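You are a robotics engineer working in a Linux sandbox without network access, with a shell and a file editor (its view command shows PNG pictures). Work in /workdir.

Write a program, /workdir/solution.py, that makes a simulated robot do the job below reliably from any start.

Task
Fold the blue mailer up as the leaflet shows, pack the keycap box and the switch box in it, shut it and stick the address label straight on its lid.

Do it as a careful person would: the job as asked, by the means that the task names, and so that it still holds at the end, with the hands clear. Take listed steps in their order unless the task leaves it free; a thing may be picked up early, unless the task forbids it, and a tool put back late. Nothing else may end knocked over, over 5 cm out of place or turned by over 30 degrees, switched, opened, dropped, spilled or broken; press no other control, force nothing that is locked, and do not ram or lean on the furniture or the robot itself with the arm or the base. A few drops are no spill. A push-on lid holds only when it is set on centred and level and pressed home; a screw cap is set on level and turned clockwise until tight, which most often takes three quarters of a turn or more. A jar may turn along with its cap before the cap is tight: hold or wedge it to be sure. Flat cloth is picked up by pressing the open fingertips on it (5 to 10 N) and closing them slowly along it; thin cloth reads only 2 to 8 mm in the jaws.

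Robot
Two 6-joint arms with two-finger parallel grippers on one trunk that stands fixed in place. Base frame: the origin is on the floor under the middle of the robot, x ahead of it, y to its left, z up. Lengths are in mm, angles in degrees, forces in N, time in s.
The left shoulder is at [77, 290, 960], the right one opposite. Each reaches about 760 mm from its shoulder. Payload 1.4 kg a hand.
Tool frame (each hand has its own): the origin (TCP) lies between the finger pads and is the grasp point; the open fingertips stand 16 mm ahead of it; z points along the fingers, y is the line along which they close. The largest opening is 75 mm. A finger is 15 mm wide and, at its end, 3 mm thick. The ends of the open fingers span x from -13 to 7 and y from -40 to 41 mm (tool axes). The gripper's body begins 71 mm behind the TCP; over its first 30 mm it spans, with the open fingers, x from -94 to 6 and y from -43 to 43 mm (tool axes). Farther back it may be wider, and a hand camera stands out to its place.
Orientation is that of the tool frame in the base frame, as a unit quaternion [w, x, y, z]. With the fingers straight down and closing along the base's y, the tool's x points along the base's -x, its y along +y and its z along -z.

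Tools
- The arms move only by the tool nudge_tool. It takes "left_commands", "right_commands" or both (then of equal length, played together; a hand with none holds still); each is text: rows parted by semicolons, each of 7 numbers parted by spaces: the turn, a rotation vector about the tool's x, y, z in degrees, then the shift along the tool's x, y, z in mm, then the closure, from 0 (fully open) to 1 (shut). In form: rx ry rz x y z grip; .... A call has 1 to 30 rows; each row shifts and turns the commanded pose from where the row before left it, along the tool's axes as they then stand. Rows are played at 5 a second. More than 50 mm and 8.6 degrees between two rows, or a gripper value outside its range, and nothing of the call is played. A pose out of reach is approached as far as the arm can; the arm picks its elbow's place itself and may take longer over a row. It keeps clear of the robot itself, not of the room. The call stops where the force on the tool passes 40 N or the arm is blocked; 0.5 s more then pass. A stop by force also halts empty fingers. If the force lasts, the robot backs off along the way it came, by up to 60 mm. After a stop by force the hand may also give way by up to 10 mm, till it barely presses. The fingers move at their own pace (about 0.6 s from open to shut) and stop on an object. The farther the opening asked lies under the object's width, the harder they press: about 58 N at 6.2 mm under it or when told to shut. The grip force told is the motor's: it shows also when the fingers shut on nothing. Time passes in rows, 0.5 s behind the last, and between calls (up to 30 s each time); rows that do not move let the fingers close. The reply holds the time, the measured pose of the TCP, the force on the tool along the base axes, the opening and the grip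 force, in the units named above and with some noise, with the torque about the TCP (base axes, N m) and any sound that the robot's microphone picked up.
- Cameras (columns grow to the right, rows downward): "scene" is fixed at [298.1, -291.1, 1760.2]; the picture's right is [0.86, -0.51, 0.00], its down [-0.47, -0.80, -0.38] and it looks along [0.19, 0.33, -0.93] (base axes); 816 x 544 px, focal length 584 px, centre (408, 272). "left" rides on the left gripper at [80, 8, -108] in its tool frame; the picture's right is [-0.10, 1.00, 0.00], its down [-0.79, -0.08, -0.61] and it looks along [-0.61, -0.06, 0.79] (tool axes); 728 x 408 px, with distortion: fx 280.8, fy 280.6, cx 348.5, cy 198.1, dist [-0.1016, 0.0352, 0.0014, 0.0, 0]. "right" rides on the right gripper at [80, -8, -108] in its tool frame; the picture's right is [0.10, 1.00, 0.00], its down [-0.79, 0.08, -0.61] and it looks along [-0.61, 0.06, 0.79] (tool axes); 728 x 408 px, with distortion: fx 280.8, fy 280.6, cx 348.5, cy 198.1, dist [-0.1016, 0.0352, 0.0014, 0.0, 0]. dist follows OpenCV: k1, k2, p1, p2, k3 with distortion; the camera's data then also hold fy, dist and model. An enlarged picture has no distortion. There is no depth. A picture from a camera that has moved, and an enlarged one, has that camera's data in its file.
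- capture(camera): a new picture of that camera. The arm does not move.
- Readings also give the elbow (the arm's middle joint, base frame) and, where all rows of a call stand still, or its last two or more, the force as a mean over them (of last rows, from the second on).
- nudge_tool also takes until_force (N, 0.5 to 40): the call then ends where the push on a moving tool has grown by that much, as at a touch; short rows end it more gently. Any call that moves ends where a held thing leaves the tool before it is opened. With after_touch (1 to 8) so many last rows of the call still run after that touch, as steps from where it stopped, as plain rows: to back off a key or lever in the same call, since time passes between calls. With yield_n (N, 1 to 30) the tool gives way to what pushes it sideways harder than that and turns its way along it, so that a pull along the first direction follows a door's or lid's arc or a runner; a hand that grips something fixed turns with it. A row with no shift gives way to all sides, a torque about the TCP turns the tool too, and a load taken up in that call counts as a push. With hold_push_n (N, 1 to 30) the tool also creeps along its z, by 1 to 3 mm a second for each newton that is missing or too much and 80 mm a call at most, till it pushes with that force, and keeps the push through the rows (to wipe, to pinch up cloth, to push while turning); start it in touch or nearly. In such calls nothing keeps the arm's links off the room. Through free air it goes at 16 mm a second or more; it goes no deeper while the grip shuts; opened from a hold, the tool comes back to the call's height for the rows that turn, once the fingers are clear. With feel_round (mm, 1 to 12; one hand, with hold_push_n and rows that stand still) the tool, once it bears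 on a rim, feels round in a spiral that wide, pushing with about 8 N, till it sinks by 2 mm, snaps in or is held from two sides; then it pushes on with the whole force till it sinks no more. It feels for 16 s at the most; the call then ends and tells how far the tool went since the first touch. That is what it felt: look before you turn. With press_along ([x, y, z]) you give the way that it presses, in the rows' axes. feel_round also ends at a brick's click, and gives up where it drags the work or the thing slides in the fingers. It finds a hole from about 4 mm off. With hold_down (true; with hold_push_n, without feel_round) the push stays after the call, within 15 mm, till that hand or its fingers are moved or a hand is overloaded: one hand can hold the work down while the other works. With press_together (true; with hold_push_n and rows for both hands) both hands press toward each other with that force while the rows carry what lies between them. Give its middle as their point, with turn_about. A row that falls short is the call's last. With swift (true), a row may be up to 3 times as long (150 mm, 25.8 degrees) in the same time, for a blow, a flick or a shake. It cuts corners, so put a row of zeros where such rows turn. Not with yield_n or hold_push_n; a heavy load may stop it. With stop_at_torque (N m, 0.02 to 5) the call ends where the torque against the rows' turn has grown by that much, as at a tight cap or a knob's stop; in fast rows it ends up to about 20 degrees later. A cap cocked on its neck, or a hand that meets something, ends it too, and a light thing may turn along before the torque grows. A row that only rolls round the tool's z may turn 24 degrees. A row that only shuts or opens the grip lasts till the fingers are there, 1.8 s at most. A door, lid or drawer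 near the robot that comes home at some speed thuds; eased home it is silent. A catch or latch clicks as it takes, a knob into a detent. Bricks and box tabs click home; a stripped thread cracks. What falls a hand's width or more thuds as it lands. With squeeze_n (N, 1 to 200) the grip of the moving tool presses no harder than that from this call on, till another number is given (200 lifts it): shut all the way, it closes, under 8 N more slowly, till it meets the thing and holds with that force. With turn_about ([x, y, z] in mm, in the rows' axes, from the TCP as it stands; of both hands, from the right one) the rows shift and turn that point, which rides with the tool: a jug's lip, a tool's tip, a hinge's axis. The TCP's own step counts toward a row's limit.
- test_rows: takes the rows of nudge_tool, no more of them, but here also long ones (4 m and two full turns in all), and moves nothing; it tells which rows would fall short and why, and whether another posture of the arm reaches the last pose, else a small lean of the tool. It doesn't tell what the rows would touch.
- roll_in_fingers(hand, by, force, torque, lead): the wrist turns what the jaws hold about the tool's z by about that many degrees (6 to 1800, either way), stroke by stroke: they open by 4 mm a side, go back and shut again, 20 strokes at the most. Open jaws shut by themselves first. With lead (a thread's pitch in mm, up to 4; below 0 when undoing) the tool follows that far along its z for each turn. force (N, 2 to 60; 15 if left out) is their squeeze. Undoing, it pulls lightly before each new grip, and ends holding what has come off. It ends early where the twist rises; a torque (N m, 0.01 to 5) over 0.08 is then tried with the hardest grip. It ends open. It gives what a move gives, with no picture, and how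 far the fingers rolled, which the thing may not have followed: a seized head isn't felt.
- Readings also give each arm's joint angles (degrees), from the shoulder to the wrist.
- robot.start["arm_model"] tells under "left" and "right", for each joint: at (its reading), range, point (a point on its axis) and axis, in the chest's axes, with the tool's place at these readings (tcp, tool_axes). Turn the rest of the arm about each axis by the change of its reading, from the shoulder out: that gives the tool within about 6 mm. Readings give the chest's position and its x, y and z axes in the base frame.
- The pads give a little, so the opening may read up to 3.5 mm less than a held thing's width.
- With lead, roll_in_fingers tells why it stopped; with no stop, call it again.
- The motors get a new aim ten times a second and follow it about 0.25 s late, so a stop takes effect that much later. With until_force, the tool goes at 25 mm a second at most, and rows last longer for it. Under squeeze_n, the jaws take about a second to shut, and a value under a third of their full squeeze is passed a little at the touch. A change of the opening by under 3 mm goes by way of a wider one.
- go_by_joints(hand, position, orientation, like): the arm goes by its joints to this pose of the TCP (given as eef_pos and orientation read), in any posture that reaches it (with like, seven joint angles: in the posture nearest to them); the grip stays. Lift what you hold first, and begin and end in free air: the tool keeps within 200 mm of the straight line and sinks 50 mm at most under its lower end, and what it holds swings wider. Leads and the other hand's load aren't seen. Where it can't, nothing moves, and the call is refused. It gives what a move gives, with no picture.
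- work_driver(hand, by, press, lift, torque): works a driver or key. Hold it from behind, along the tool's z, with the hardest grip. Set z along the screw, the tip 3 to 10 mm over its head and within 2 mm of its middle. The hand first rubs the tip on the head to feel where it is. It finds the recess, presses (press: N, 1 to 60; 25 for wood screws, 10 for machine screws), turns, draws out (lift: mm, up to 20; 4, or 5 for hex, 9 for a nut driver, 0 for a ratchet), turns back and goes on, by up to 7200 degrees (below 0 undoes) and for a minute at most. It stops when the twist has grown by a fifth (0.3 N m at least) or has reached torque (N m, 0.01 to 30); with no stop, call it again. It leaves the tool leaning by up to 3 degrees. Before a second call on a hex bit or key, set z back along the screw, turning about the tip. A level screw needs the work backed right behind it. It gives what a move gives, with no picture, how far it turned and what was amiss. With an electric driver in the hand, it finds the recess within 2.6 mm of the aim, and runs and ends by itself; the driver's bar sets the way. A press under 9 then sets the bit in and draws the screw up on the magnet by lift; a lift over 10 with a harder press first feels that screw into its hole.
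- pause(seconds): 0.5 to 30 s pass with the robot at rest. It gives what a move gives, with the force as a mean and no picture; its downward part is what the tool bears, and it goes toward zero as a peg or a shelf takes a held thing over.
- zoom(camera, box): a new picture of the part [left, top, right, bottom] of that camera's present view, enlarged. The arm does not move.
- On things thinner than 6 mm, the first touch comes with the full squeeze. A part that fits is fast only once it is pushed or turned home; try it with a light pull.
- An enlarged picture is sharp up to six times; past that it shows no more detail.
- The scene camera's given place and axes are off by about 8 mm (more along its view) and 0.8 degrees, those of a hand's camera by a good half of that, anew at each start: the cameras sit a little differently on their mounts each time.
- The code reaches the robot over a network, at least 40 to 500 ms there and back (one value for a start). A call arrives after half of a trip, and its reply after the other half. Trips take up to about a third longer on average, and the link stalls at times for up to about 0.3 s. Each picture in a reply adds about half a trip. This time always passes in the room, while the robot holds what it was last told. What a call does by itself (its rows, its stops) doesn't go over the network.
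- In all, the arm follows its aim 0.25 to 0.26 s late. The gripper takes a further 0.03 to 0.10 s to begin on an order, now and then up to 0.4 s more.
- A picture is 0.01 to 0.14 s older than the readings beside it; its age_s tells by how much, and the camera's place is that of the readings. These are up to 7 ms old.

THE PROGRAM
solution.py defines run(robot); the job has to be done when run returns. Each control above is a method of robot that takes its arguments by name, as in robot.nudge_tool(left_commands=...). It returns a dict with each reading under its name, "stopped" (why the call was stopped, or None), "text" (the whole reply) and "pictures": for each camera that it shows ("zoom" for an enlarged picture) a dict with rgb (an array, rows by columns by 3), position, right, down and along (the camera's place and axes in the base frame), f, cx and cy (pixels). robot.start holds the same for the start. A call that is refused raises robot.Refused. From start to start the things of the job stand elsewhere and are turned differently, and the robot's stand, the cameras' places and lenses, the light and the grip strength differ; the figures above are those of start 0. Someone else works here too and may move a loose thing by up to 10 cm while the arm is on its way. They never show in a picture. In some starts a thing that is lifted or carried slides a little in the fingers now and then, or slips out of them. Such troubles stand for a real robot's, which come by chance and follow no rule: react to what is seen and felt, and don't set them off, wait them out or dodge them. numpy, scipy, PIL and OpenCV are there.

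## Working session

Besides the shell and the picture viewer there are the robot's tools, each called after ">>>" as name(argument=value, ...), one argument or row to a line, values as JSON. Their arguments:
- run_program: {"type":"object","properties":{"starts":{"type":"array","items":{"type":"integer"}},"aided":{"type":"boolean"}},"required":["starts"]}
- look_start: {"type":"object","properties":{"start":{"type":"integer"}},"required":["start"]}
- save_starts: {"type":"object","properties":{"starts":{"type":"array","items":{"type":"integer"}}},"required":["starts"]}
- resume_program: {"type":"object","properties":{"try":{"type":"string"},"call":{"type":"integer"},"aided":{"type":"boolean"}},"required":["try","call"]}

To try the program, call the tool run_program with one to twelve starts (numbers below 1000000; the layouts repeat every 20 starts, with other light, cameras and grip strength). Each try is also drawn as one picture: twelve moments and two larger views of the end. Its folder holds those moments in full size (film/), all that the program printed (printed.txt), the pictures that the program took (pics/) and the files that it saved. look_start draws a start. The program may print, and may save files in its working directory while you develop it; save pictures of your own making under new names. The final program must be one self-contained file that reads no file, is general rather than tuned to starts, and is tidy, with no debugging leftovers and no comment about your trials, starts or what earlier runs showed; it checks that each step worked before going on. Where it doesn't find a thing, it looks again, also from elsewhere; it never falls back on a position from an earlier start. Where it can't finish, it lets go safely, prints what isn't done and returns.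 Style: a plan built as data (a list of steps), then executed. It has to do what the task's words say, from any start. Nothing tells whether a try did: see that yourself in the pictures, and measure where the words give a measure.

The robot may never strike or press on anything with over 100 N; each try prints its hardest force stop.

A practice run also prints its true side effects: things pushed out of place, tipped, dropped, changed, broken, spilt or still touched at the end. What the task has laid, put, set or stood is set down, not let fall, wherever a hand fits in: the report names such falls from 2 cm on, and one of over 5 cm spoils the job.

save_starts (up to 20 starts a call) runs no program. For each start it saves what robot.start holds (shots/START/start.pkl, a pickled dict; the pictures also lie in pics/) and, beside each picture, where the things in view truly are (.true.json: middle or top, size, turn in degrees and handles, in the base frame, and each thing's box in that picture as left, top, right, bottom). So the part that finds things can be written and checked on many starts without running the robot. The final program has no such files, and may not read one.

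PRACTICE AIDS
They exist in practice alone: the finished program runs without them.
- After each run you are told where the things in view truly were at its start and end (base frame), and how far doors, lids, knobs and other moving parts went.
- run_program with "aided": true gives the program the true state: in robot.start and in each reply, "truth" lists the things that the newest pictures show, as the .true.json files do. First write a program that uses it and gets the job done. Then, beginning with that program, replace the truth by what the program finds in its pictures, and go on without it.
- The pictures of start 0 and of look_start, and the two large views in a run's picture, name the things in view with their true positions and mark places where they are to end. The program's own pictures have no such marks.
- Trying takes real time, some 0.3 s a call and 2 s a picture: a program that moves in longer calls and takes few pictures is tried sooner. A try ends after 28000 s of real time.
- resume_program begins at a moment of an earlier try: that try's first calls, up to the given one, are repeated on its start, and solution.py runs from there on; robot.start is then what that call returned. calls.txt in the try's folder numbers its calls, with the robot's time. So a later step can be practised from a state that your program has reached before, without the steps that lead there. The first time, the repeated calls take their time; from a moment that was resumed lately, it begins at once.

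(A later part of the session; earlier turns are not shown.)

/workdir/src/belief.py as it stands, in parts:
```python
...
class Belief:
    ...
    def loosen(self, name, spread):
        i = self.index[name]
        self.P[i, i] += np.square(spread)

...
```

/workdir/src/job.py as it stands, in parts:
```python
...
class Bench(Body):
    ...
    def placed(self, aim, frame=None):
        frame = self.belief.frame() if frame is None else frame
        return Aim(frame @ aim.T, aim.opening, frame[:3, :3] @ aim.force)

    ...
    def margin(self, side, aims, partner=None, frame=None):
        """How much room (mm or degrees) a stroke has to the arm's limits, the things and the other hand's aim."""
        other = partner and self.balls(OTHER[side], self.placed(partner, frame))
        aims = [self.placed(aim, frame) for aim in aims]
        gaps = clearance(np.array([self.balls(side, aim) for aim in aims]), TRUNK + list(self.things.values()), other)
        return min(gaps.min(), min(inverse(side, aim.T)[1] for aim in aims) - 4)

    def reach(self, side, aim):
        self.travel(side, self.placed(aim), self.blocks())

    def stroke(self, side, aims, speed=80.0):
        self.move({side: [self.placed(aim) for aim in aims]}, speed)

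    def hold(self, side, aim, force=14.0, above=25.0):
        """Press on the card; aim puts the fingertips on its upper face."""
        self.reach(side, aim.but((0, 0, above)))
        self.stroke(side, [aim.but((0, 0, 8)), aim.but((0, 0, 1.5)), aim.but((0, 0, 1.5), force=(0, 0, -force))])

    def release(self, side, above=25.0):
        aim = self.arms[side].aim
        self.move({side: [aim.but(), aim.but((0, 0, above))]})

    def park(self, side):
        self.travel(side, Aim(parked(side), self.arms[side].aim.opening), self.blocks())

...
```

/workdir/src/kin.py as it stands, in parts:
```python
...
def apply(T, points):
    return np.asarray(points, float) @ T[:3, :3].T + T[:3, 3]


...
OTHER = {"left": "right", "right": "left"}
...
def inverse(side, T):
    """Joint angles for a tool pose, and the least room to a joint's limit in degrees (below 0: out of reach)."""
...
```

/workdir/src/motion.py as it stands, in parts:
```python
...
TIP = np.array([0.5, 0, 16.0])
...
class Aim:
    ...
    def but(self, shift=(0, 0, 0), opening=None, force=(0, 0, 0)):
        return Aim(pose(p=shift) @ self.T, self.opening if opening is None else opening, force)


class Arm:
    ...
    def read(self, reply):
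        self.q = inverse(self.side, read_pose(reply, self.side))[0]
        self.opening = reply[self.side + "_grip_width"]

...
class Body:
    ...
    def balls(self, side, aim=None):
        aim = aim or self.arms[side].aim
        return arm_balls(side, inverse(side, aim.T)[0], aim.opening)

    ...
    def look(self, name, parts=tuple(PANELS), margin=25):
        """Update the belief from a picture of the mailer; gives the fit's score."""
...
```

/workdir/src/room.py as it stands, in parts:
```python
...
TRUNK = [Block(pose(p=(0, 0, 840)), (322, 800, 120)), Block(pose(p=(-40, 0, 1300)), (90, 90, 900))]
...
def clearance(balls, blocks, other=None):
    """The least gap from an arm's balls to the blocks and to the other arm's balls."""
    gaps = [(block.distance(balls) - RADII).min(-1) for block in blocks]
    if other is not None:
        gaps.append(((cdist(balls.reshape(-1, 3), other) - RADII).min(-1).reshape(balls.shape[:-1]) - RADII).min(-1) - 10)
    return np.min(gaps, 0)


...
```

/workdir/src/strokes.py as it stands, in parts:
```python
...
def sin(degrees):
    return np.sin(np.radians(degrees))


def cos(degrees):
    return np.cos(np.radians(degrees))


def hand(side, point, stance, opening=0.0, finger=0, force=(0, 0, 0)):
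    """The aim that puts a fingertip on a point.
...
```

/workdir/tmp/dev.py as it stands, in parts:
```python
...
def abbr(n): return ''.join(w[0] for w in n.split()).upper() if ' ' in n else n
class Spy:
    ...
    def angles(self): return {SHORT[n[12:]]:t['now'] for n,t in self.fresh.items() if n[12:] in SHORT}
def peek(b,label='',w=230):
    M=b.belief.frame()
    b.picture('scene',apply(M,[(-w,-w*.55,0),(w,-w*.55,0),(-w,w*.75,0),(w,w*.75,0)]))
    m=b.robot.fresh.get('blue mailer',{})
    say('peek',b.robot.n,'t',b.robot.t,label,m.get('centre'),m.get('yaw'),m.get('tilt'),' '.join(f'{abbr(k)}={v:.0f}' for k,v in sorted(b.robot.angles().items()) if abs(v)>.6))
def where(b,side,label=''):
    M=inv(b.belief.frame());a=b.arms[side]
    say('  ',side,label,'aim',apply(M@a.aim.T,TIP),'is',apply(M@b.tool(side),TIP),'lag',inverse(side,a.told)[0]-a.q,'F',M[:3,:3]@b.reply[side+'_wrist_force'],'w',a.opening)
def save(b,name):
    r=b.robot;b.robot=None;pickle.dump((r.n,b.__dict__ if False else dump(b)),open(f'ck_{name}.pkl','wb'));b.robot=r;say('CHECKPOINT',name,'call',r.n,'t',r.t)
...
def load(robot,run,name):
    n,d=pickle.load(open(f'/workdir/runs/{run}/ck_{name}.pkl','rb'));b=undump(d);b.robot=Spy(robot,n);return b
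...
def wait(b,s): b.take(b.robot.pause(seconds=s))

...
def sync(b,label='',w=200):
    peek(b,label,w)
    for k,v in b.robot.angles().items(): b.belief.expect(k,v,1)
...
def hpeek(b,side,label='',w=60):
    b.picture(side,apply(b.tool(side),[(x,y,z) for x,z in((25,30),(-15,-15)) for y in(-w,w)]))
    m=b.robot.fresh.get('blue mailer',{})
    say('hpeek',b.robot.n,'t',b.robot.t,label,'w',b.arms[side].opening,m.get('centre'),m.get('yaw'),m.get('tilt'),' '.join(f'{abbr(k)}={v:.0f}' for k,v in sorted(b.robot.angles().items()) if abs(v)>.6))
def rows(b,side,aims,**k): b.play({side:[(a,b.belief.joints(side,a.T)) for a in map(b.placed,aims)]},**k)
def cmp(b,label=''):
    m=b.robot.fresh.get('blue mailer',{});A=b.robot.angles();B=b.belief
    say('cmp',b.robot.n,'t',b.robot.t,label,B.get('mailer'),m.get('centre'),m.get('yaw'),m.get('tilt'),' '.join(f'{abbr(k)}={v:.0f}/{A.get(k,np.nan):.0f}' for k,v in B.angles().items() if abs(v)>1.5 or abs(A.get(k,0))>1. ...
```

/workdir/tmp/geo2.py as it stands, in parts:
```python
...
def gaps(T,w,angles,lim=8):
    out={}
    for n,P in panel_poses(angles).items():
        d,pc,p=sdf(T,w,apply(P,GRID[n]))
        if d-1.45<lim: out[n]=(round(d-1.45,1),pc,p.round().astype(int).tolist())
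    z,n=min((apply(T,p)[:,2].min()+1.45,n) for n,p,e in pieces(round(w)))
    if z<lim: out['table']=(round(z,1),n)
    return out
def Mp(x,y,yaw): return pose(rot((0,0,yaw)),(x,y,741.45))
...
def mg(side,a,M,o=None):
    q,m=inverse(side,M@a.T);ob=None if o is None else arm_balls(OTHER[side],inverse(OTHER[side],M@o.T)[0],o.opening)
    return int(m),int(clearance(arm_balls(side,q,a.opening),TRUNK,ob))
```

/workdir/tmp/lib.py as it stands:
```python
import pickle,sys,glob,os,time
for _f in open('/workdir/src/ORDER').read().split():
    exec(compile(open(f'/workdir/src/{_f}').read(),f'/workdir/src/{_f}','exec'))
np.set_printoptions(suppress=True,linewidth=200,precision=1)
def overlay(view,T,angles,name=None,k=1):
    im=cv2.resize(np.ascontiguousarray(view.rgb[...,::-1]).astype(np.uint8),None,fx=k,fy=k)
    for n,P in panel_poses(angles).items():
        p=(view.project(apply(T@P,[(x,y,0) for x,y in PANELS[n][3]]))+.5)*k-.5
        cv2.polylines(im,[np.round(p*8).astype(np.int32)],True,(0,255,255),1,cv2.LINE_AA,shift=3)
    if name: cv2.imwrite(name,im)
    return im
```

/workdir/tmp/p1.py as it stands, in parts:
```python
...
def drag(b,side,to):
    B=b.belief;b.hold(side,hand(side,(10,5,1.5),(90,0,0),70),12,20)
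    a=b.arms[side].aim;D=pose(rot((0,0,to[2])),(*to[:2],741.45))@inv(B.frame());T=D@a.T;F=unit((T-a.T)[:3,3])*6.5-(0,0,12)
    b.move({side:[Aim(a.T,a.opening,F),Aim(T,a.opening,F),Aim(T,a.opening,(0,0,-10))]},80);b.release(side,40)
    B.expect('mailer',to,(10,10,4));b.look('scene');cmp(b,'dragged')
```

View /workdir/tmp/a.png

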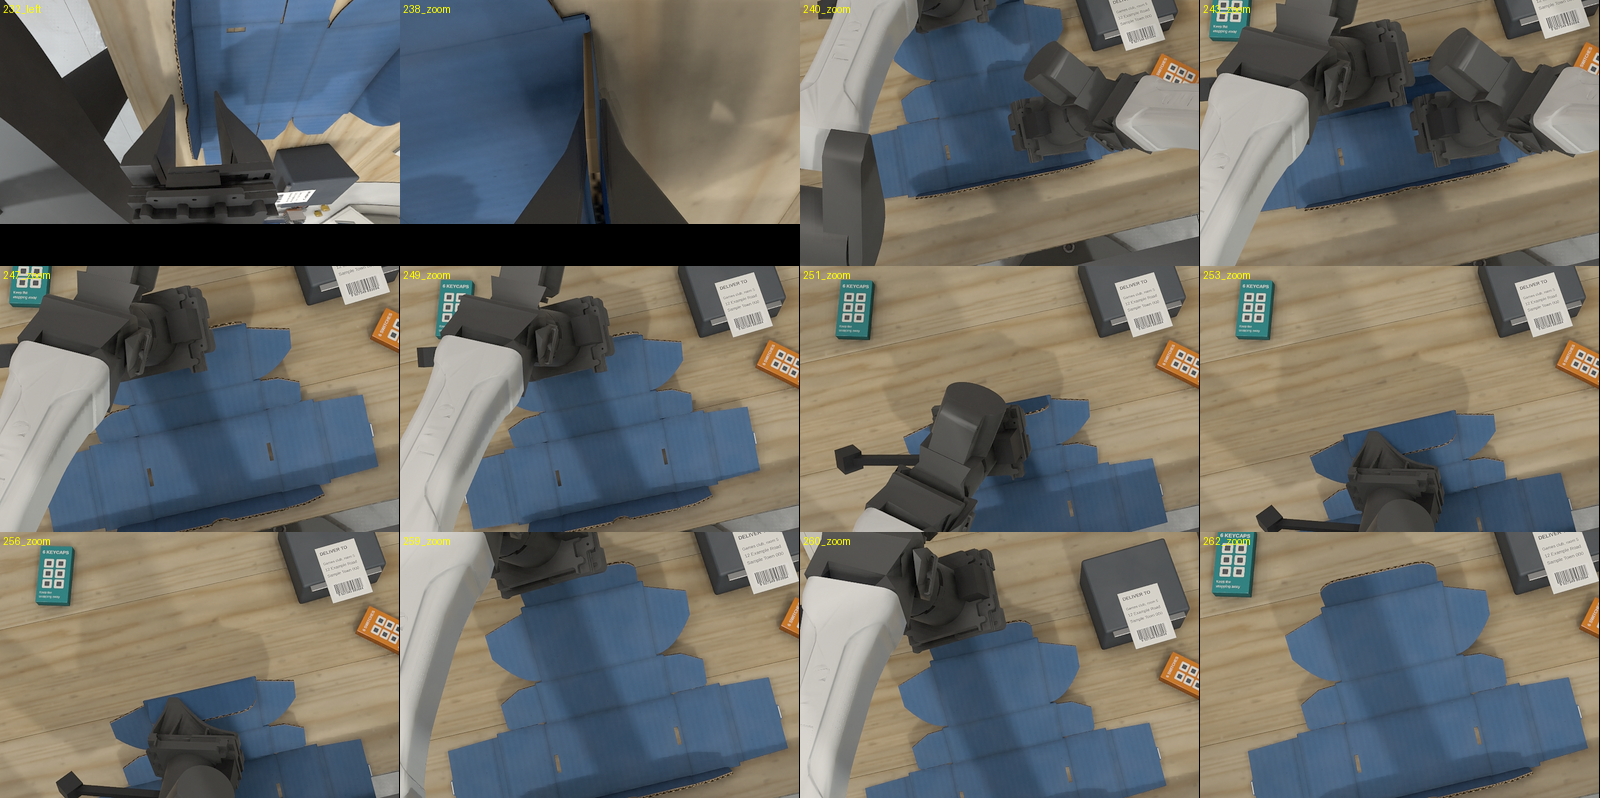

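```bash
cd /workdir && cat > tmp/g1.py <<'E'
exec(open('/workdir/tmp/geo2.py').read())
for st in((0,32,0),(30,30,15),(60,20,35),(90,0,48)):
  H=hand(R,(130,-15,1.5),st)
  print(st,[gaps(H.T,0,{'back':t,'front':75},12) for t in(120,140)])
  for M,n in((Mp(350,90,-90),'350,90'),(Mp(385,40,-90),'385,40')):
   for x,ln in((20,0),(20,10)):
    o=[mg(R,H,M)]
    for th,t in((0,12),(45,12),(90,12),(115,27),(130,42),(140,52)):
        o.append(mg(L,hand(L,(x,50.5+160*cos(th),160*sin(th)+5),(90,-t,ln)),M,H))
    print('  ',n,x,ln,o)
E
python3 tmp/g1.py
```

```text
(0, 32, 0) [{'right outer': (np.float64(-0.7), 'f-1d10', [132, -20, 0]), 'right top': (np.float64(3.1), 'f-1d10', [137, -2, 0]), 'right inner': (np.float64(8.2), 'f-1d10', [144, 8, 0]), 'table': (np.float64(1.9), 'f-1d10')}, {'right outer': (np.float64(-0.7), 'f-1d10', [132, -20, 0]), 'right top': (np.float64(3.1), 'f-1d10', [137, -2, 0]), 'right inner': (np.float64(8.2), 'f-1d10', [144, 8, 0]), 'table': (np.float64(1.9), 'f-1d10')}]
   350,90 20 0 [(57, 72), (27, 88), (28, 82), (31, 96), (52, 100), (37, 36), (29, 0)]
   350,90 20 10 [(57, 72), (38, 101), (37, 100), (39, 114), (46, 104), (27, 35), (18, -9)]
   385,40 20 0 [(57, 107), (-31, 83), (-16, 92), (24, 91), (49, 96), (51, 68), (40, 22)]
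   385,40 20 10 [(57, 107), (-14, 100), (16, 108), (33, 109), (59, 115), (40, 64), (31, 23)]
(30, 30, 15) [{'right wing': (np.float64(6.1), 'body', [116, -3, 92]), 'right outer': (np.float64(-1.4), 'f-1d10', [132, -16, 0]), 'right top': (np.float64(0.3), 'f-1d10', [137, -20, 0]), 'right inner': (np.float64(4.1), 'f-1d10', [144, -21, 0]), 'table': (np.float64(0.7), 'f-1d10')}, {'right outer': (np.float64(-1.4), 'f-1d10', [132, -16, 0]), 'right top': (np.float64(0.3), 'f-1d10', [137, -20, 0]), 'right inner': (np.float64(4.1), 'f-1d10', [144, -21, 0]), 'table': (np.float64(0.7), 'f-1d10')}]
   350,90 20 0 [(58, 82), (27, 88), (28, 67), (31, 81), (52, 88), (37, 36), (29, 0)]
   350,90 20 10 [(58, 82), (38, 97), (37, 84), (39, 97), (46, 104), (27, 35), (18, -9)]
   385,40 20 0 [(56, 117), (-31, 78), (-16, 76), (24, 78), (49, 83), (51, 68), (40, 22)]
   385,40 20 10 [(56, 117), (-14, 96), (16, 92), (33, 96), (59, 102), (40, 64), (31, 23)]
(60, 20, 35) [{'right wing': (np.float64(-1.1), 'body', [116, -14, 112]), 'right outer': (np.float64(-1.9), 'f-1d10', [134, -16, 0]), 'right top': (np.float64(-0.9), 'f-1d10', [137, -16, 0]), 'right inner': (np.float64(2.5), 'f-1d10', [144, -15, 0]), 'table': (np.float64(-0.7), 'f-1d10')}, {'right outer': (np.float64(-1.9), 'f-1d10', [134, -16, 0]), 'right top': (np.float64(-0.9), 'f-1d10', [137, -16, 0]), 'right inner': (np.float64(2.5), 'f-1d10', [144, -15, 0]), 'table': (np.float64(-0.7), 'f-1d10')}]
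   350,90 20 0 [(49, 100), (27, 98), (28, 82), (31, 80), (52, 77), (37, 36), (29, 0)]
   350,90 20 10 [(49, 100), (38, 110), (37, 97), (39, 96), (46, 94), (27, 35), (18, -9)]
   385,40 20 0 [(52, 135), (-31, 91), (-16, 88), (24, 82), (49, 77), (51, 68), (40, 22)]
   385,40 20 10 [(52, 135), (-14, 109), (16, 103), (33, 98), (59, 94), (40, 64), (31, 23)]
(90, 0, 48) [{'right wing': (np.float64(2.4), 'f-1d68', [116, -14, 112]), 'right outer': (np.float64(-2.5), 'f-1d10', [134, -14, 0]), 'right top': (np.float64(-1.0), 'f-1d10', [137, -12, 0]), 'right inner': (np.float64(3.6), 'f-1d10', [144, -7, 0]), 'table': (np.float64(-1.1), 'f-1d10')}, {'right outer': (np.float64(-2.5), 'f-1d10', [134, -14, 0]), 'right top': (np.float64(-1.0), 'f-1d10', [137, -12, 0]), 'right inner': (np.float64(3.6), 'f-1d10', [144, -7, 0]), 'table': (np.float64(-1.1), 'f-1d10')}]
   350,90 20 0 [(41, 102), (27, 125), (28, 108), (31, 97), (52, 80), (37, 36), (29, 0)]
   350,90 20 10 [(41, 102), (38, 132), (37, 122), (39, 114), (46, 97), (27, 35), (18, -9)]
   385,40 20 0 [(43, 143), (-31, 113), (-16, 106), (24, 97), (49, 80), (51, 68), (40, 22)]
   385,40 20 10 [(43, 143), (-14, 130), (16, 123), (33, 114), (59, 97), (40, 64), (31, 23)]
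```

```bash
cd /workdir && sed -i 's/,12,20)$/,12,62)/' tmp/p1.py && cat > tmp/e21.py <<'E'

def run(robot):
    b=load(robot,'043_start10','f');B=b.belief
    drag(b,L,(378,90,-90))
    G=lambda y,z,t,w=0,F=(0,0,0):hand(L,(20,y,z),(90,-t,5),w,0,F)
    b.reach(L,G(216,78,18,55));b.hold(R,hand(R,(125,-10,2.5),(0,32,0)),12,40);b.stroke(L,[G(220,14,18,55)],100)
    rows(b,L,[G(215,12,18,30),G(208,9,18,0),G(203,8,18,0),G(203,8,18,0)],squeeze_n=50);hpeek(b,L,'pinched');save(b,'p')
    A=lambda th,t,P=0:G(50.5+154.2*cos(th)-8*sin(t),154.2*sin(th)+8*cos(t),t,0,(0,P*cos(th)-sin(th),P*sin(th)+cos(th)))
    b.stroke(L,[A(th,18) for th in(10,25,45)],100);peek(b,45)
    b.stroke(L,[A(th,18,.5) for th in(60,75,92)],100);peek(b,92)
    b.stroke(L,[A(th,th-88,1) for th in(105,120)],100);peek(b,120)
    b.stroke(L,[A(th,th-90,1) for th in(130,143)],100);peek(b,140);where(b,L);wait(b,4);peek(b)
    b.stroke(L,[A(th,t).but() for th,t in((120,42),(100,32),(85,25))],150);a=A(85,25).but(opening=30);b.stroke(L,[a,a.but((0,-25,55))],150)
    b.release(R,60);b.park(R);b.park(L);sync(b);B.loosen('mailer',(8,8,3));b.look('scene');cmp(b);save(b,'b')
E
./mk tmp/p1.py tmp/e21.py
```

```text
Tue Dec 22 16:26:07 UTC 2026
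```

>>> resume_program(
  try="043_start10",
  call=183,
  aided=true,
)

```text
start 10: the program ran to its end; ended at 364 s after 28 calls; force stops 0; side effects: none; picture: runs/046_start10/film.png
truly, at the start (base frame, mm): blue mailer middle [302.0, 50.0, 741.0], turned -88.0 degrees; keycap box middle [575.0, 260.0, 748.0], turned -105.0 degrees; blue mailer inside top [306.0, 50.0, 743.0], turned -88.0 degrees; switch box middle [386.0, -183.0, 748.0], turned -41.0 degrees; address label middle [466.0, -133.0, 815.0], turned -86.0 degrees; blue mailer left back ear middle [377.0, 151.0, 741.0], turned to 0.0 degrees (shut 90.0, open 0.0); blue mailer left wall top middle [298.0, 191.0, 741.0], turned to -0.0 degrees (shut 90.0, open 0.0); blue mailer left outer wall middle [299.0, 159.0, 741.0], turned to -0.0 degrees (shut 90.0, open 0.0); blue mailer left inner wall middle [297.0, 222.0, 741.0], turned to -0.0 degrees (shut 90.0, open 0.0); blue mailer right inner wall middle [307.0, -121.0, 741.0], turned to -0.0 degrees (shut 90.0, open 0.0); blue mailer right wall top middle [306.0, -90.0, 741.0], turned to -0.0 degrees (shut 90.0, open 0.0); label feeder middle [509.0, -130.0, 777.0], turned -86.0 degrees; blue mailer left lid wing middle [456.0, 145.0, 741.0], turned to 0.0 degrees (shut 90.0, open 0.0); blue mailer right outer wall middle [305.0, -59.0, 741.0], turned to -0.0 degrees (shut 90.0, open 0.0); blue mailer right back ear middle [383.0, -46.0, 741.0], turned to 0.0 degrees (shut 90.0, open 0.0); blue mailer left front ear middle [222.0, 147.0, 741.0], turned to -0.0 degrees (shut 90.0, open 0.0)
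truly, at the end (base frame, mm): blue mailer middle [273.0, 89.0, 756.0], turned -91.0 degrees; keycap box middle [575.0, 260.0, 748.0], turned -105.0 degrees; blue mailer inside top [278.0, 89.0, 757.0], turned -91.0 degrees; switch box middle [386.0, -183.0, 748.0], turned -41.0 degrees; address label middle [467.0, -132.0, 815.0], turned -87.0 degrees; green plug middle [247.0, 488.0, 748.0], turned 90.0 degrees; yellow plug middle [295.0, 488.0, 748.0], turned 90.0 degrees; red plug middle [343.0, 464.0, 748.0], turned 90.0 degrees; blue plug middle [391.0, 464.0, 748.0], turned 90.0 degrees; blue mailer left inner wall middle [276.0, 261.0, 757.0], turned to -0.0 degrees (shut 90.0, open 0.0); blue mailer left front ear middle [227.0, 188.0, 798.0], turned to 0.2 degrees (shut 90.0, open 0.0); blue mailer left wall top middle [276.0, 230.0, 757.0], turned to -0.0 degrees (shut 90.0, open 0.0); blue mailer left outer wall middle [275.0, 198.0, 756.0], turned to 0.2 degrees (shut 90.0, open 0.0); processor middle [495.0, -465.0, 757.0], turned -90.0 degrees; chip heat sink middle [495.0, -395.0, 748.0], turned -90.0 degrees; processor rest middle [495.0, -465.0, 747.0], turned -90.0 degrees
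truly, parts that move: blue mailer left back ear turns from 90 (shut) to 0 (open) degrees: 0 at the start, 0 to 0.6 on the way, 0.5 at the end; blue mailer left wall top turns from 90 (shut) to 0 (open) degrees: -0 at the start, -0 to -0 on the way, -0 at the end; blue mailer left outer wall turns from 90 (shut) to 0 (open) degrees: -0 at the start, -0 to 0.7 on the way, 0.2 at the end; blue mailer left inner wall turns from 90 (shut) to 0 (open) degrees: -0 at the start, -0 to -0 on the way, -0 at the end; blue mailer right inner wall turns from 90 (shut) to 0 (open) degrees: -0 at the start, -0.1 to -0 on the way, -0.1 at the end; blue mailer right wall top turns from 90 (shut) to 0 (open) degrees: -0 at the start, -0.1 to -0 on the way, -0.1 at the end; blue mailer left lid wing turns from 90 (shut) to 0 (open) degrees: 0 at the start, 0 to 0.7 on the way, 0.7 at the end; blue mailer right outer wall turns from 90 (shut) to 0 (open) degrees: -0 at the start, -0.6 to 0.4 on the way, -0 at the end
```

```bash
cd /workdir && ./last 8 4 400
```

```text
runs/046_start10
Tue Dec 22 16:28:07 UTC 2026
cmp 188 t 322.6 dragged [375.2  88.8 -90.8] [371.0, 87.0, 742.0] -91.0 0 front=78/75 tuck=85/nan
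hpeek 194 t 333.0 pinched w 2.1 [372.0, 91.0, 742.0] -91.0 0 LW=1 RW=1 tuck=108
CHECKPOINT p call 194 t 333.0
peek 196 t 335.9 45 [349.0, 90.0, 758.0] -91.0 18 back=8 LW=1 lid=5 RW=1 tuck=77
peek 198 t 339.1 92 [319.0, 89.0, 753.0] -88.0 13 back=46 LW=1 lid=10 RW=1 tuck=43
peek 200 t 341.8 120 [183.0, 97.0, 736.0] -91.0 26 back=20 LW=1 RW=1 tuck=74
peek 202 t 344.8 140 [137.0, 94.0, 712.0] -90.0 23 back=19 LO=1 LW=1 lid=1 RW=1 tuck=101
   left  aim [-20.  -79.   97.6] is [-24.5 -79.9  98.3] lag [ 0.4  1.   0.2 -0.4 -0.8  0.2] F [-0.2  2.4  1.1] w 2.1
peek 204 t 350.2  [137.0, 94.0, 712.0] -90.0 23 back=19 LO=1 LW=1 lid=1 RW=1 tuck=101
peek 210 t 362.9  [273.0, 89.0, 756.0] -91.0 17 
cmp 211 t 362.9  [375.2  88.8 -90.8] [273.0, 89.0, 756.0] -91.0 17 front=78/nan tuck=85/nan
CHECKPOINT b call 211 t 362.9
```

View /workdir/tmp/a.png

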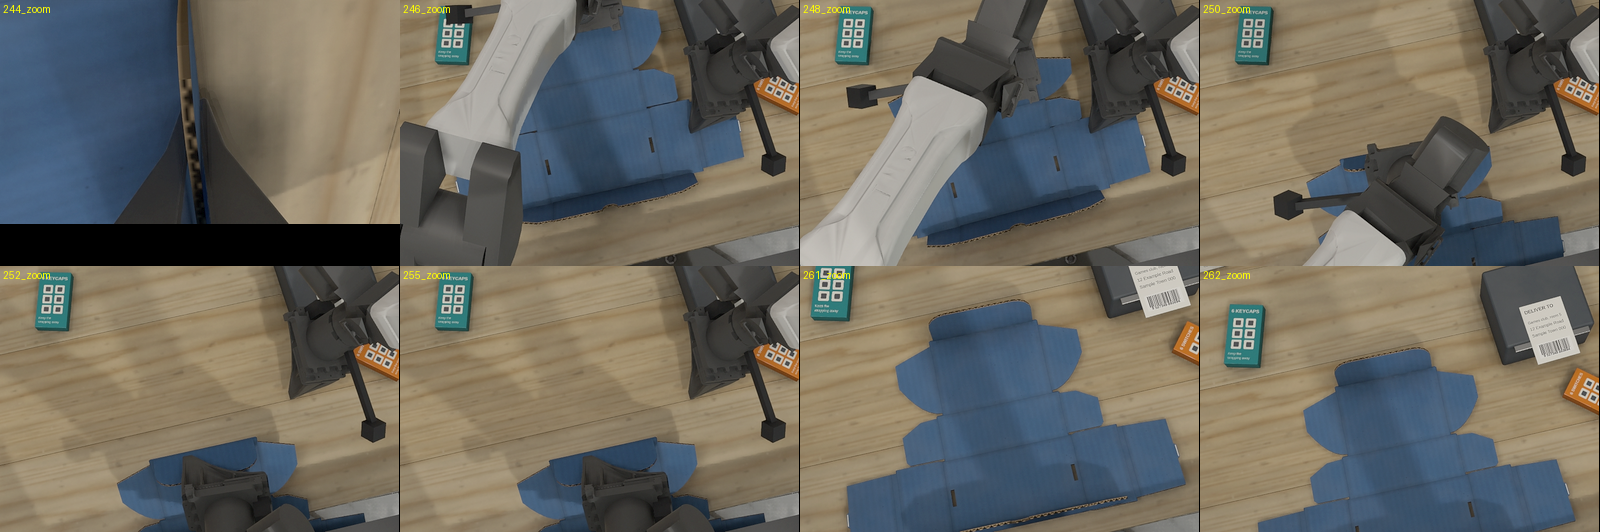

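```bash
cd /workdir && cat > tmp/off.py <<'E'
exec(open('/workdir/tmp/geo2.py').read())
_cwd=os.getcwd();os.chdir('/tmp');exec(open('/workdir/tmp/dev.py').read());os.chdir(_cwd)
class Fake: start={};Refused=Exception
def ck(run,name): return load(Fake(),run,name)
def show(b,side,aims,partner=None,angles=None,frame=None,lim=4):
    for i,a in enumerate(aims):
        A=b.belief.angles() if angles is None else {**b.belief.angles(),**(angles[i] if isinstance(angles,list) else angles)}
        p=b.placed(a,frame);bl=b.balls(side,p)
        print(side[0],apply(a.T,TIP).round().astype(int),'ik',int(inverse(side,p.T)[1]),'trunk',int(clearance(bl,TRUNK)),'things',int(clearance(bl,list(b.things.values()))),
          'arms',int(clearance(bl,[],b.balls(OTHER[side],b.placed(partner,frame)))) if partner else '',' '.join(f'{abbr(k)}:{v[0]}{v[1]}' for k,v in gaps(a.T,a.opening,A,lim).items()))
E
cat > tmp/g1.py <<'E'
exec(open('/workdir/tmp/off.py').read())
b=ck('046_start10','p');print(list(b.things))
G=[hand(L,(20,50.5+160*cos(th),160*sin(th)+5),(90,-t,5)) for th,t in((45,18),(90,18),(120,32),(140,52))]
for p,st in(((125,-10),(0,32,0)),((120,-35),(0,32,0)),((120,-35),(20,28,10)),((115,-35),(0,32,15)),((105,-30),(0,38,15))):
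    H=hand(R,(*p,2.5),st);print(st,[int(b.margin(L,[g],H)) for g in G]);show(b,R,[H]*2,None,[{'back':t,'tuck':0} for t in(120,140)],lim=8)
E
python3 tmp/g1.py
```

```text
['keycap box', 'switch box', 'label feeder', 'address label']
(0, 32, 0) [35, 38, 42, 17]
r [125 -10   2] ik 59 trunk 100 things -11 arms  RW:7.9body RO:0.0f-1d10 RT:7.5f-1d10 table:2.9f-1d10
r [125 -10   2] ik 59 trunk 100 things -11 arms  RBE:7.2f1d28 RO:0.0f-1d10 RT:7.5f-1d10 table:2.9f-1d10
(0, 32, 0) [35, 38, 42, 17]
r [120 -35   2] ik 58 trunk 75 things -8 arms  RW:4.3body RO:-0.1f-1d10 table:2.9f-1d10
r [120 -35   2] ik 58 trunk 75 things -8 arms  RW:7.8body RO:-0.1f-1d10 table:2.9f-1d10
(20, 28, 10) [35, 38, 42, 17]
r [120 -35   3] ik 60 trunk 78 things 7 arms  RFE:6.8f1d10 RW:-5.3body RO:-0.4f-1d10 RT:7.9f-1d10 table:2.2f-1d10
r [120 -35   3] ik 60 trunk 78 things 7 arms  RFE:6.8f1d10 RW:5.9body RO:-0.4f-1d10 RT:7.9f-1d10 table:2.2f-1d10
(0, 32, 15) [35, 38, 42, 17]
r [115 -35   2] ik 43 trunk 45 things 15 arms  RFE:6.9f1d46 RW:4.6body RO:-1.0f-1d10 table:1.7f-1d10
r [115 -35   2] ik 43 trunk 45 things 15 arms  RFE:6.9f1d46 RW:3.8body RO:-1.0f-1d10 table:1.7f-1d10
(0, 38, 15) [35, 38, 42, 17]
r [105 -30   2] ik 42 trunk 50 things 11 arms  RW:4.3body RO:-0.9f-1d10 table:1.6f-1d10
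r [105 -30   2] ik 42 trunk 50 things 11 arms  RW:1.2body RO:-0.9f-1d10 table:1.6f-1d10
```

```bash
cd /workdir && sed -i 's/hand(R,(125,-10,2.5),(0,32,0)),12,40);/hand(R,(124,-30,2.5),(0,32,15)),12,45);where(b,R);/' tmp/e21.py && ./mk tmp/p1.py tmp/e21.py
```

```text
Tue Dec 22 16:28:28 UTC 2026
```

>>> resume_program(
  try="043_start10",
  call=183,
  aided=true,
)

```text
start 10: the program ran to its end; ended at 365 s after 28 calls; force stops 0; side effects: none; picture: runs/047_start10/film.png
truly, at the start (base frame, mm): blue mailer middle [302.0, 50.0, 741.0], turned -88.0 degrees; keycap box middle [575.0, 260.0, 748.0], turned -105.0 degrees; blue mailer inside top [306.0, 50.0, 743.0], turned -88.0 degrees; switch box middle [386.0, -183.0, 748.0], turned -41.0 degrees; address label middle [466.0, -133.0, 815.0], turned -86.0 degrees; blue mailer left back ear middle [377.0, 151.0, 741.0], turned to 0.0 degrees (shut 90.0, open 0.0); blue mailer left wall top middle [298.0, 191.0, 741.0], turned to -0.0 degrees (shut 90.0, open 0.0); blue mailer left outer wall middle [299.0, 159.0, 741.0], turned to -0.0 degrees (shut 90.0, open 0.0); blue mailer left inner wall middle [297.0, 222.0, 741.0], turned to -0.0 degrees (shut 90.0, open 0.0); blue mailer right inner wall middle [307.0, -121.0, 741.0], turned to -0.0 degrees (shut 90.0, open 0.0); blue mailer right wall top middle [306.0, -90.0, 741.0], turned to -0.0 degrees (shut 90.0, open 0.0); label feeder middle [509.0, -130.0, 777.0], turned -86.0 degrees; blue mailer left lid wing middle [456.0, 145.0, 741.0], turned to 0.0 degrees (shut 90.0, open 0.0); blue mailer right outer wall middle [305.0, -59.0, 741.0], turned to -0.0 degrees (shut 90.0, open 0.0); blue mailer right back ear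 middle [383.0, -46.0, 741.0], turned to 0.0 degrees (shut 90.0, open 0.0); blue mailer left front ear middle [222.0, 147.0, 741.0], turned to -0.0 degrees (shut 90.0, open 0.0)
truly, at the end (base frame, mm): blue mailer middle [371.0, 88.0, 742.0], turned -90.0 degrees; keycap box middle [575.0, 260.0, 748.0], turned -105.0 degrees; blue mailer inside top [375.0, 88.0, 743.0], turned -90.0 degrees; switch box middle [386.0, -183.0, 748.0], turned -41.0 degrees; address label middle [466.0, -133.0, 815.0], turned -86.0 degrees; green plug middle [247.0, 488.0, 748.0], turned 90.0 degrees; yellow plug middle [295.0, 488.0, 748.0], turned 90.0 degrees; red plug middle [343.0, 464.0, 748.0], turned 90.0 degrees; blue plug middle [391.0, 464.0, 748.0], turned 90.0 degrees; blue mailer left inner wall middle [372.0, 260.0, 742.0], turned to -0.0 degrees (shut 90.0, open 0.0); blue mailer left front ear middle [314.0, 187.0, 768.0], turned to 0.2 degrees (shut 90.0, open 0.0); processor middle [495.0, -465.0, 757.0], turned -90.0 degrees; blue mailer left wall top middle [371.0, 229.0, 742.0], turned to -0.0 degrees (shut 90.0, open 0.0); blue mailer left lid wing middle [444.0, 178.0, 845.0], turned to 0.7 degrees (shut 90.0, open 0.0); chip heat sink middle [495.0, -395.0, 748.0], turned -90.0 degrees; processor rest middle [495.0, -465.0, 747.0], turned -90.0 degrees
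truly, parts that move: blue mailer left back ear turns from 90 (shut) to 0 (open) degrees: 0 at the start, -1.4 to 0.6 on the way, -1.4 at the end; blue mailer left wall top turns from 90 (shut) to 0 (open) degrees: -0 at the start, -0 to -0 on the way, -0 at the end; blue mailer left outer wall turns from 90 (shut) to 0 (open) degrees: -0 at the start, -0 to 0.3 on the way, 0.1 at the end; blue mailer left inner wall turns from 90 (shut) to 0 (open) degrees: -0 at the start, -0 to -0 on the way, -0 at the end; blue mailer right inner wall turns from 90 (shut) to 0 (open) degrees: -0 at the start, -0 to -0 on the way, -0 at the end; blue mailer right wall top turns from 90 (shut) to 0 (open) degrees: -0 at the start, -0.1 to 1.5 on the way, 1.3 at the end; blue mailer left lid wing turns from 90 (shut) to 0 (open) degrees: 0 at the start, 0 to 0.7 on the way, 0.7 at the end; blue mailer right outer wall turns from 90 (shut) to 0 (open) degrees: -0 at the start, -0.8 to 0.3 on the way, -0 at the end
```

```bash
cd /workdir && ./last 8 4 400
```

```text
runs/047_start10
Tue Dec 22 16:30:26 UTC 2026
cmp 188 t 322.5 dragged [375.8  89.  -90.5] [371.0, 87.0, 742.0] -90.0 0 front=78/75 tuck=85/nan
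   right  aim [124. -30.   4.] is [126.8 -35.6   0.2] lag [ 0.1  3.5  2.   5.   4.4 -1.2] F [ 1.3 -2.2 13.4] w 0.0
hpeek 194 t 333.1 pinched w 2.0 [372.0, 87.0, 742.0] -91.0 0 front=75 LW=1 RT=1 RW=1 tuck=108
CHECKPOINT p call 194 t 333.1
peek 196 t 336.3 45 [368.0, 88.0, 751.0] -90.0 11 back=19 front=75 LW=1 lid=11 RT=1 RW=1 tuck=70
peek 198 t 339.5 92 [368.0, 89.0, 744.0] -89.0 3 back=78 front=75 LW=1 lid=9 RT=1 RW=1 tuck=21
peek 200 t 342.2 120 [368.0, 89.0, 742.0] -89.0 0 back=112 front=75 LW=1 lid=7 RO=-1 RT=2 RW=1 tuck=4
peek 202 t 345.2 140 [370.0, 88.0, 742.0] -90.0 1 front=75 LW=1 lid=8 RBE=-1 RT=2 RW=1
   left  aim [-20.  -79.   97.6] is [-21.6 -77.8 101.8] lag [ 0.4  1.   0.6  0.  -1.4  0.5] F [-1.9  2.1  2.3] w 2.0
peek 204 t 350.6  [370.0, 89.0, 742.0] -90.0 0 front=75 LW=1 lid=8 RBE=-1 RT=2 RW=1
peek 210 t 363.3  [371.0, 88.0, 742.0] -90.0 0 LW=1
cmp 211 t 363.3  [375.   89.9 -90.2] [371.0, 88.0, 742.0] -90.0 0 front=78/nan tuck=85/nan
CHECKPOINT b call 211 t 363.3
```

View /workdir/runs/047_start10/film.png

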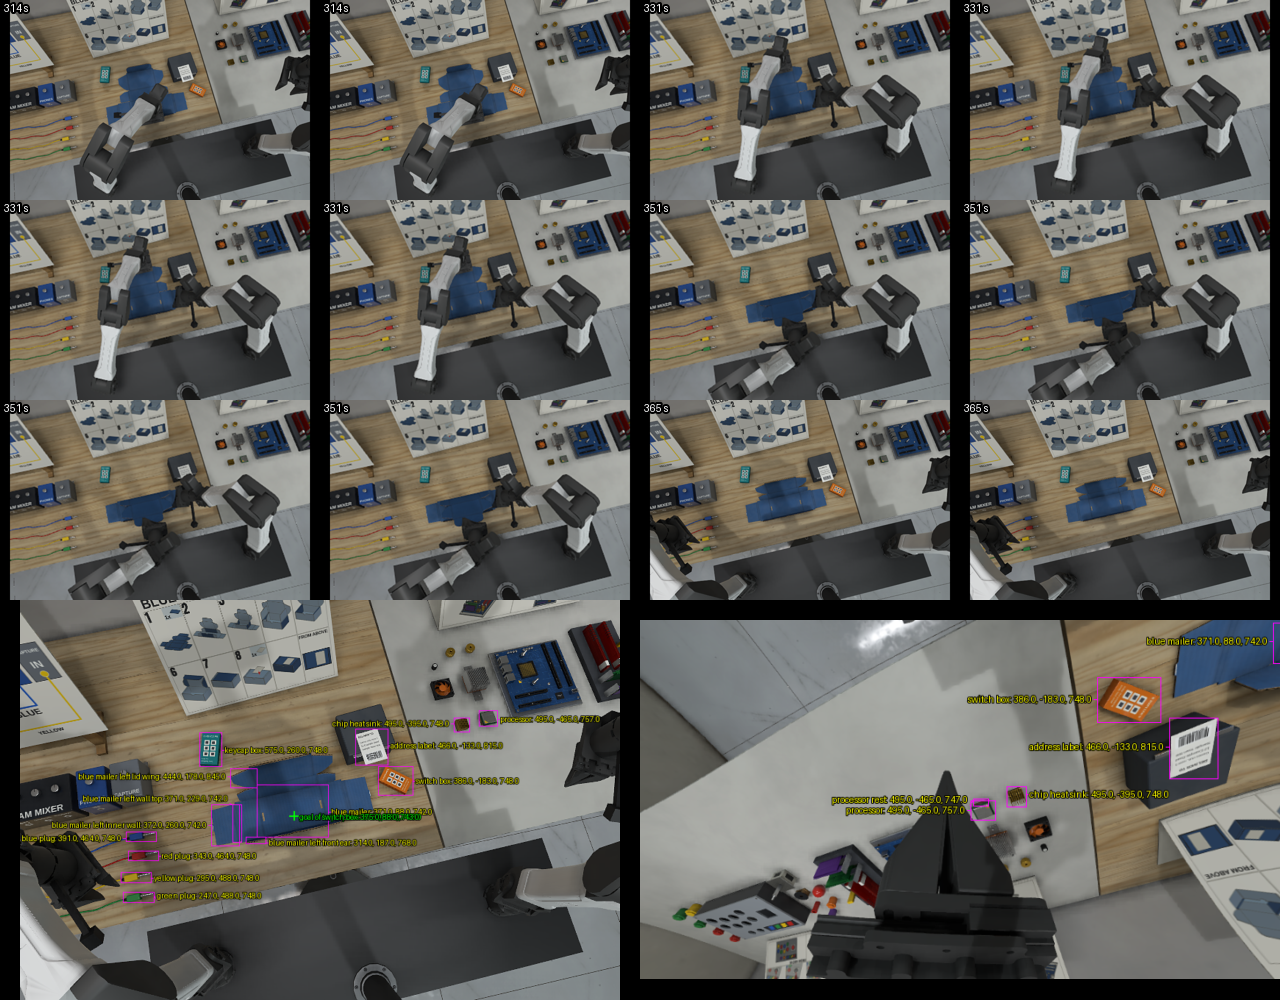

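```bash
cd /workdir && for r in 008 009 010 011; do d=$(ls -d runs/${r}_*); echo == $d; awk '/^def run/{p=1} p' $d/solution.py | cut -c1-200 | head -24; (cat $d/log.txt 2>/dev/null || cat $d/printed.txt) | grep -i "peek" | cut -c1-130 | tail -12; done
```

```text
== runs/008_start10
def run(robot):
    b=load(robot,'006_start10','cal');B=b.belief;M=B.mailer()
    sd=lambda a:np.sin(np.radians(a));cd=lambda a:np.cos(np.radians(a))
    def at(p,z,x,f=(0,0,0),w=0):
        R=facing(z,x)
        return Aim(M@tip_at(p,R,TIP+(0,-np.sign(R[2,1])*w/2,0)),w,M[:3,:3]@np.array(f,float))
    hz,hx=(.5,.2,-1),(-1,-.3,0);rx=(0,-1,0)
    b.move({'left':[at((-30,0,30),hz,hx)],'right':[at((208,-25,30),(-.5,0,-1),rx)]},350,True)
    b.move({'left':[at((-30,0,1),hz,hx),at((-30,0,1),hz,hx,(0,0,-15))]},100)
    for tau,w,F in [(60,20,4),(45,20,4),(20,20,6),(60,0,4),(40,0,6),(20,0,8)]:
        rz=(-sd(tau),0,-cd(tau));say('variant',tau,w,F)
        A=lambda x,h,f=(0,0,0):at((x,-25,h),rz,rx,f,w)
        b.move({'right':[A(208,20)]},250)
        b.move({'right':[A(208,0),A(208,-1,(0,0,-2)),A(199,-1,(-1,0,-2)),A(199,-1,(-F,0,-2))]},60);where(b,'right')
        b.move({'right':[A(199,12,(-F,0,0))]},30);where(b,'right');peek(b)
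        b.move({'right':[A(199,12),A(215,20)]},200)
peek 38 t 50.5  [302.0, 50.0, 741.0] -88.0 0 
== runs/009_start10
def run(robot):
    b=load(robot,'006_start10','cal');B=b.belief;M=B.mailer()
    sd=lambda a:np.sin(np.radians(a));cd=lambda a:np.cos(np.radians(a))
    def at(p,z,x,f=(0,0,0),w=0):
        R=facing(z,x)
        return Aim(M@tip_at(p,R,TIP+(0,-np.sign(R[2,1])*w/2,0)),w,M[:3,:3]@np.array(f,float))
    hz,hx=(-.5,.2,-1),(1,-.3,0);rx=(0,-1,0)
    b.move({'right':[at((30,0,30),hz,hx)],'left':[at((-208,25,30),(.5,0,-1),rx)]},350,True)
    b.move({'right':[at((30,0,6),hz,hx),at((30,0,1),hz,hx),at((30,0,1),hz,hx,(0,0,-15))]},100)
    for tau,w,F in [(20,0,8),(20,20,6),(40,0,6),(45,20,4),(60,20,4),(60,0,4)]:
        rz=(sd(tau),0,-cd(tau))
        A=lambda x,h,f=(0,0,0):at((-x,25,h),rz,rx,np.multiply(f,(-1,1,1)),w)
        say('variant',tau,w,F,inverse('left',A(200,0).T))
        try:
          b.move({'left':[A(208,12)]},250)
          b.move({'left':[A(208,0),A(208,-1,(0,0,-2))]},30);where(b,'left')
          b.move({'left':[A(199,-1,(-1,0,-2)),A(199,-1,(-F,0,-2))]},30);where(b,'left')
          b.move({'left':[A(199,12,(-F,0,0))]},30);where(b,'left');peek(b)
          b.move({'left':[A(199,12),A(215,20)]},200)
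        except Trouble as e: where(b,'left');say(e)
peek 39 t 51.5  [302.0, 50.0, 741.0] -88.0 0 LI=1 LT=1
peek 45 t 59.6  [302.0, 50.0, 741.0] -88.0 0 LI=2 LO=4 LT=3
peek 51 t 67.3  [302.0, 50.0, 741.0] -88.0 0 LI=1 LT=1
peek 57 t 75.4  [302.0, 50.0, 741.0] -88.0 0 LI=2 LO=3 LT=2
peek 63 t 82.9  [302.0, 50.0, 741.0] -88.0 0 LI=3 LO=6 LT=3
peek 69 t 90.3  [302.0, 50.0, 741.0] -88.0 0 LI=3 LO=2 LT=3
== runs/010_start10
def run(robot):
    b=load(robot,'006_start10','cal');B=b.belief;M=B.mailer()
    sd=lambda a:np.sin(np.radians(a));cd=lambda a:np.cos(np.radians(a))
    def at(p,z,x,f=(0,0,0),w=0):
        R=facing(z,x)
        return Aim(M@tip_at(p,R,TIP+(0,-np.sign(R[2,1])*w/2,0)),w,M[:3,:3]@np.array(f,float))
    hz,hx=(-.7,.2,-1),(1,-.3,0);rx=(0,-1,0)
    b.move({'right':[at((45,0,30),hz,hx)],'left':[at((-208,25,30),(.5,0,-1),rx)]},350,True)
    b.move({'right':[at((45,0,6),hz,hx),at((45,0,1),hz,hx),at((45,0,1),hz,hx,(0,0,-15))]},100)
    A=lambda x,h,f=(0,0,0),tau=58,w=20:at((-x,20,h),(sd(tau),0,-cd(tau)),rx,np.multiply(f,(-1,1,1)),w)
    b.move({'left':[A(208,12)]},250)
    b.move({'left':[A(208,0),A(208,-1,(0,0,-2)),A(199,-1,(-1,0,-2)),A(196,-1,(-4,0,-2)),A(192,12,(-1,0,0))]},30)
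    arc=lambda a,r=45,tau=58:A(80+r*cd(a)+3*sd(a),r*sd(a)-3*cd(a),tau=tau,w=0)
    b.move({'left':[A(185,30),A(172,55)]},60);peek(b)
    b.move({'left':[A(158,75),A(140,90,tau=45),A(120,100,tau=30)]},60);peek(b)
    b.move({'left':[A(135,135,tau=30),A(200,120)]},100);peek(b,'released')
    b.robot.pause(seconds=10);peek(b,'later')
    b.move({'left':[A(215,60,w=0),A(210,8,w=0),A(185,8,w=0)]},100)
    for a in (70,90,110,130):
        b.move({'left':[arc(20,90),arc(45,65)]+[arc(x,tau=65) for x in range(60,a+1,10)]},100);where(b,'left');peek(b)
        b.move({'left':[arc(min(a,90)),arc(45,65),arc(15,105)]},100);peek(b,'released')
    b.robot.pause(seconds=20);peek(b,'later')
    save(b,'x')
peek 40 t 56.2  [302.0, 51.0, 741.0] -88.0 0 LI=1 LO=1 LT=13
peek 42 t 59.8 released [303.0, 51.0, 741.0] -88.0 0 LI=1 LO=1 LT=13
peek 44 t 71.3 later [303.0, 51.0, 741.0] -88.0 0 LI=1 LO=1 LT=13
peek 47 t 77.2  [303.0, 51.0, 741.0] -88.0 0 LI=3 LO=75 LT=16
peek 49 t 80.5 released [303.0, 51.0, 741.0] -88.0 0 LI=3 LO=36 LT=15
peek 51 t 83.6  [303.0, 51.0, 741.0] -88.0 0 LI=3 LO=91 LT=15
peek 53 t 87.0 released [303.0, 51.0, 741.0] -88.0 0 LI=3 LO=45 LT=15
peek 55 t 90.6  [303.0, 51.0, 741.0] -88.0 0 LI=3 LO=107 LT=15
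peek 57 t 94.1 released [303.0, 51.0, 741.0] -88.0 0 LI=3 LO=54 LT=15
peek 59 t 98.1  [303.0, 51.0, 741.0] -88.0 0 LI=3 LO=127 LT=15
peek 61 t 101.8 released [303.0, 51.0, 741.0] -88.0 0 LI=3 LO=65 LT=15
peek 63 t 123.2 later [303.0, 51.0, 741.0] -88.0 0 LI=3 LO=65 LT=15
== runs/011_start10
def run(robot):
    b=load(robot,'010_start10','x');B=b.belief;M=B.mailer()
    def at(p,z,x,f=(0,0,0),w=0):
        R=facing(z,x)
        return Aim(M@tip_at(p,R,TIP+(0,-np.sign(R[2,1])*w/2,0)),w,M[:3,:3]@np.array(f,float))
    hz,hx=(-.7,.2,-1),(1,-.3,0);rx=(0,-1,0)
    b.move({'right':[at((45,0,10),hz,hx),at((72,25,10),hz,hx),at((72,25,1),hz,hx),at((72,25,1),hz,hx,(0,0,-15))]},100)
    A=lambda x,h,f=(0,0,0),tau=58,w=20:at((-x,20,h),(sd(tau),0,-cd(tau)),rx,np.multiply(f,(-1,1,1)),w)
    arc=lambda a,r=45,tau=50,F=0:A(80+r*cd(a)+3*sd(a),r*sd(a)-3*cd(a),tau=tau,w=0,f=(-F*sd(a),0,F*cd(a)))
    b.move({'left':[arc(45,65)]+[arc(x) for x in range(60,131,10)]},100);peek(b)
    b.robot.pause(seconds=10)
    b.move({'left':[arc(90),arc(55,50)]},100);peek(b,'released after hold')
    for a,F in ((150,0),(170,0),(180,5)):
        b.move({'left':[arc(x,tau=45 if x<140 else 25) for x in range(60,a+1,10)]+[arc(a,tau=25,F=F)]},100);where(b,'left');peek(b)
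        b.move({'left':[arc(130),arc(90),arc(55,50)]},100);peek(b,'released')
    save(b,'x')
peek 66 t 130.0  [304.0, 50.0, 742.0] -88.0 0 LI=3 LO=126 LT=15
peek 69 t 143.1 released after hold [304.0, 50.0, 742.0] -88.0 0 LI=3 LO=74 LT=15
peek 71 t 147.7  [304.0, 50.0, 741.0] -88.0 0 LI=3 LO=140 LT=15
peek 73 t 151.2 released [304.0, 50.0, 742.0] -88.0 0 LI=3 LO=80 LT=15
peek 75 t 156.2  [304.0, 50.0, 741.0] -88.0 0 LI=3 LO=142 LT=15
peek 77 t 159.6 released [304.0, 50.0, 742.0] -88.0 0 LI=3 LO=82 LT=15
peek 79 t 164.9  [304.0, 50.0, 741.0] -88.0 0 LI=3 LO=142 LT=15
peek 81 t 168.4 released [304.0, 50.0, 742.0] -88.0 0 LI=3 LO=84 LT=15
```

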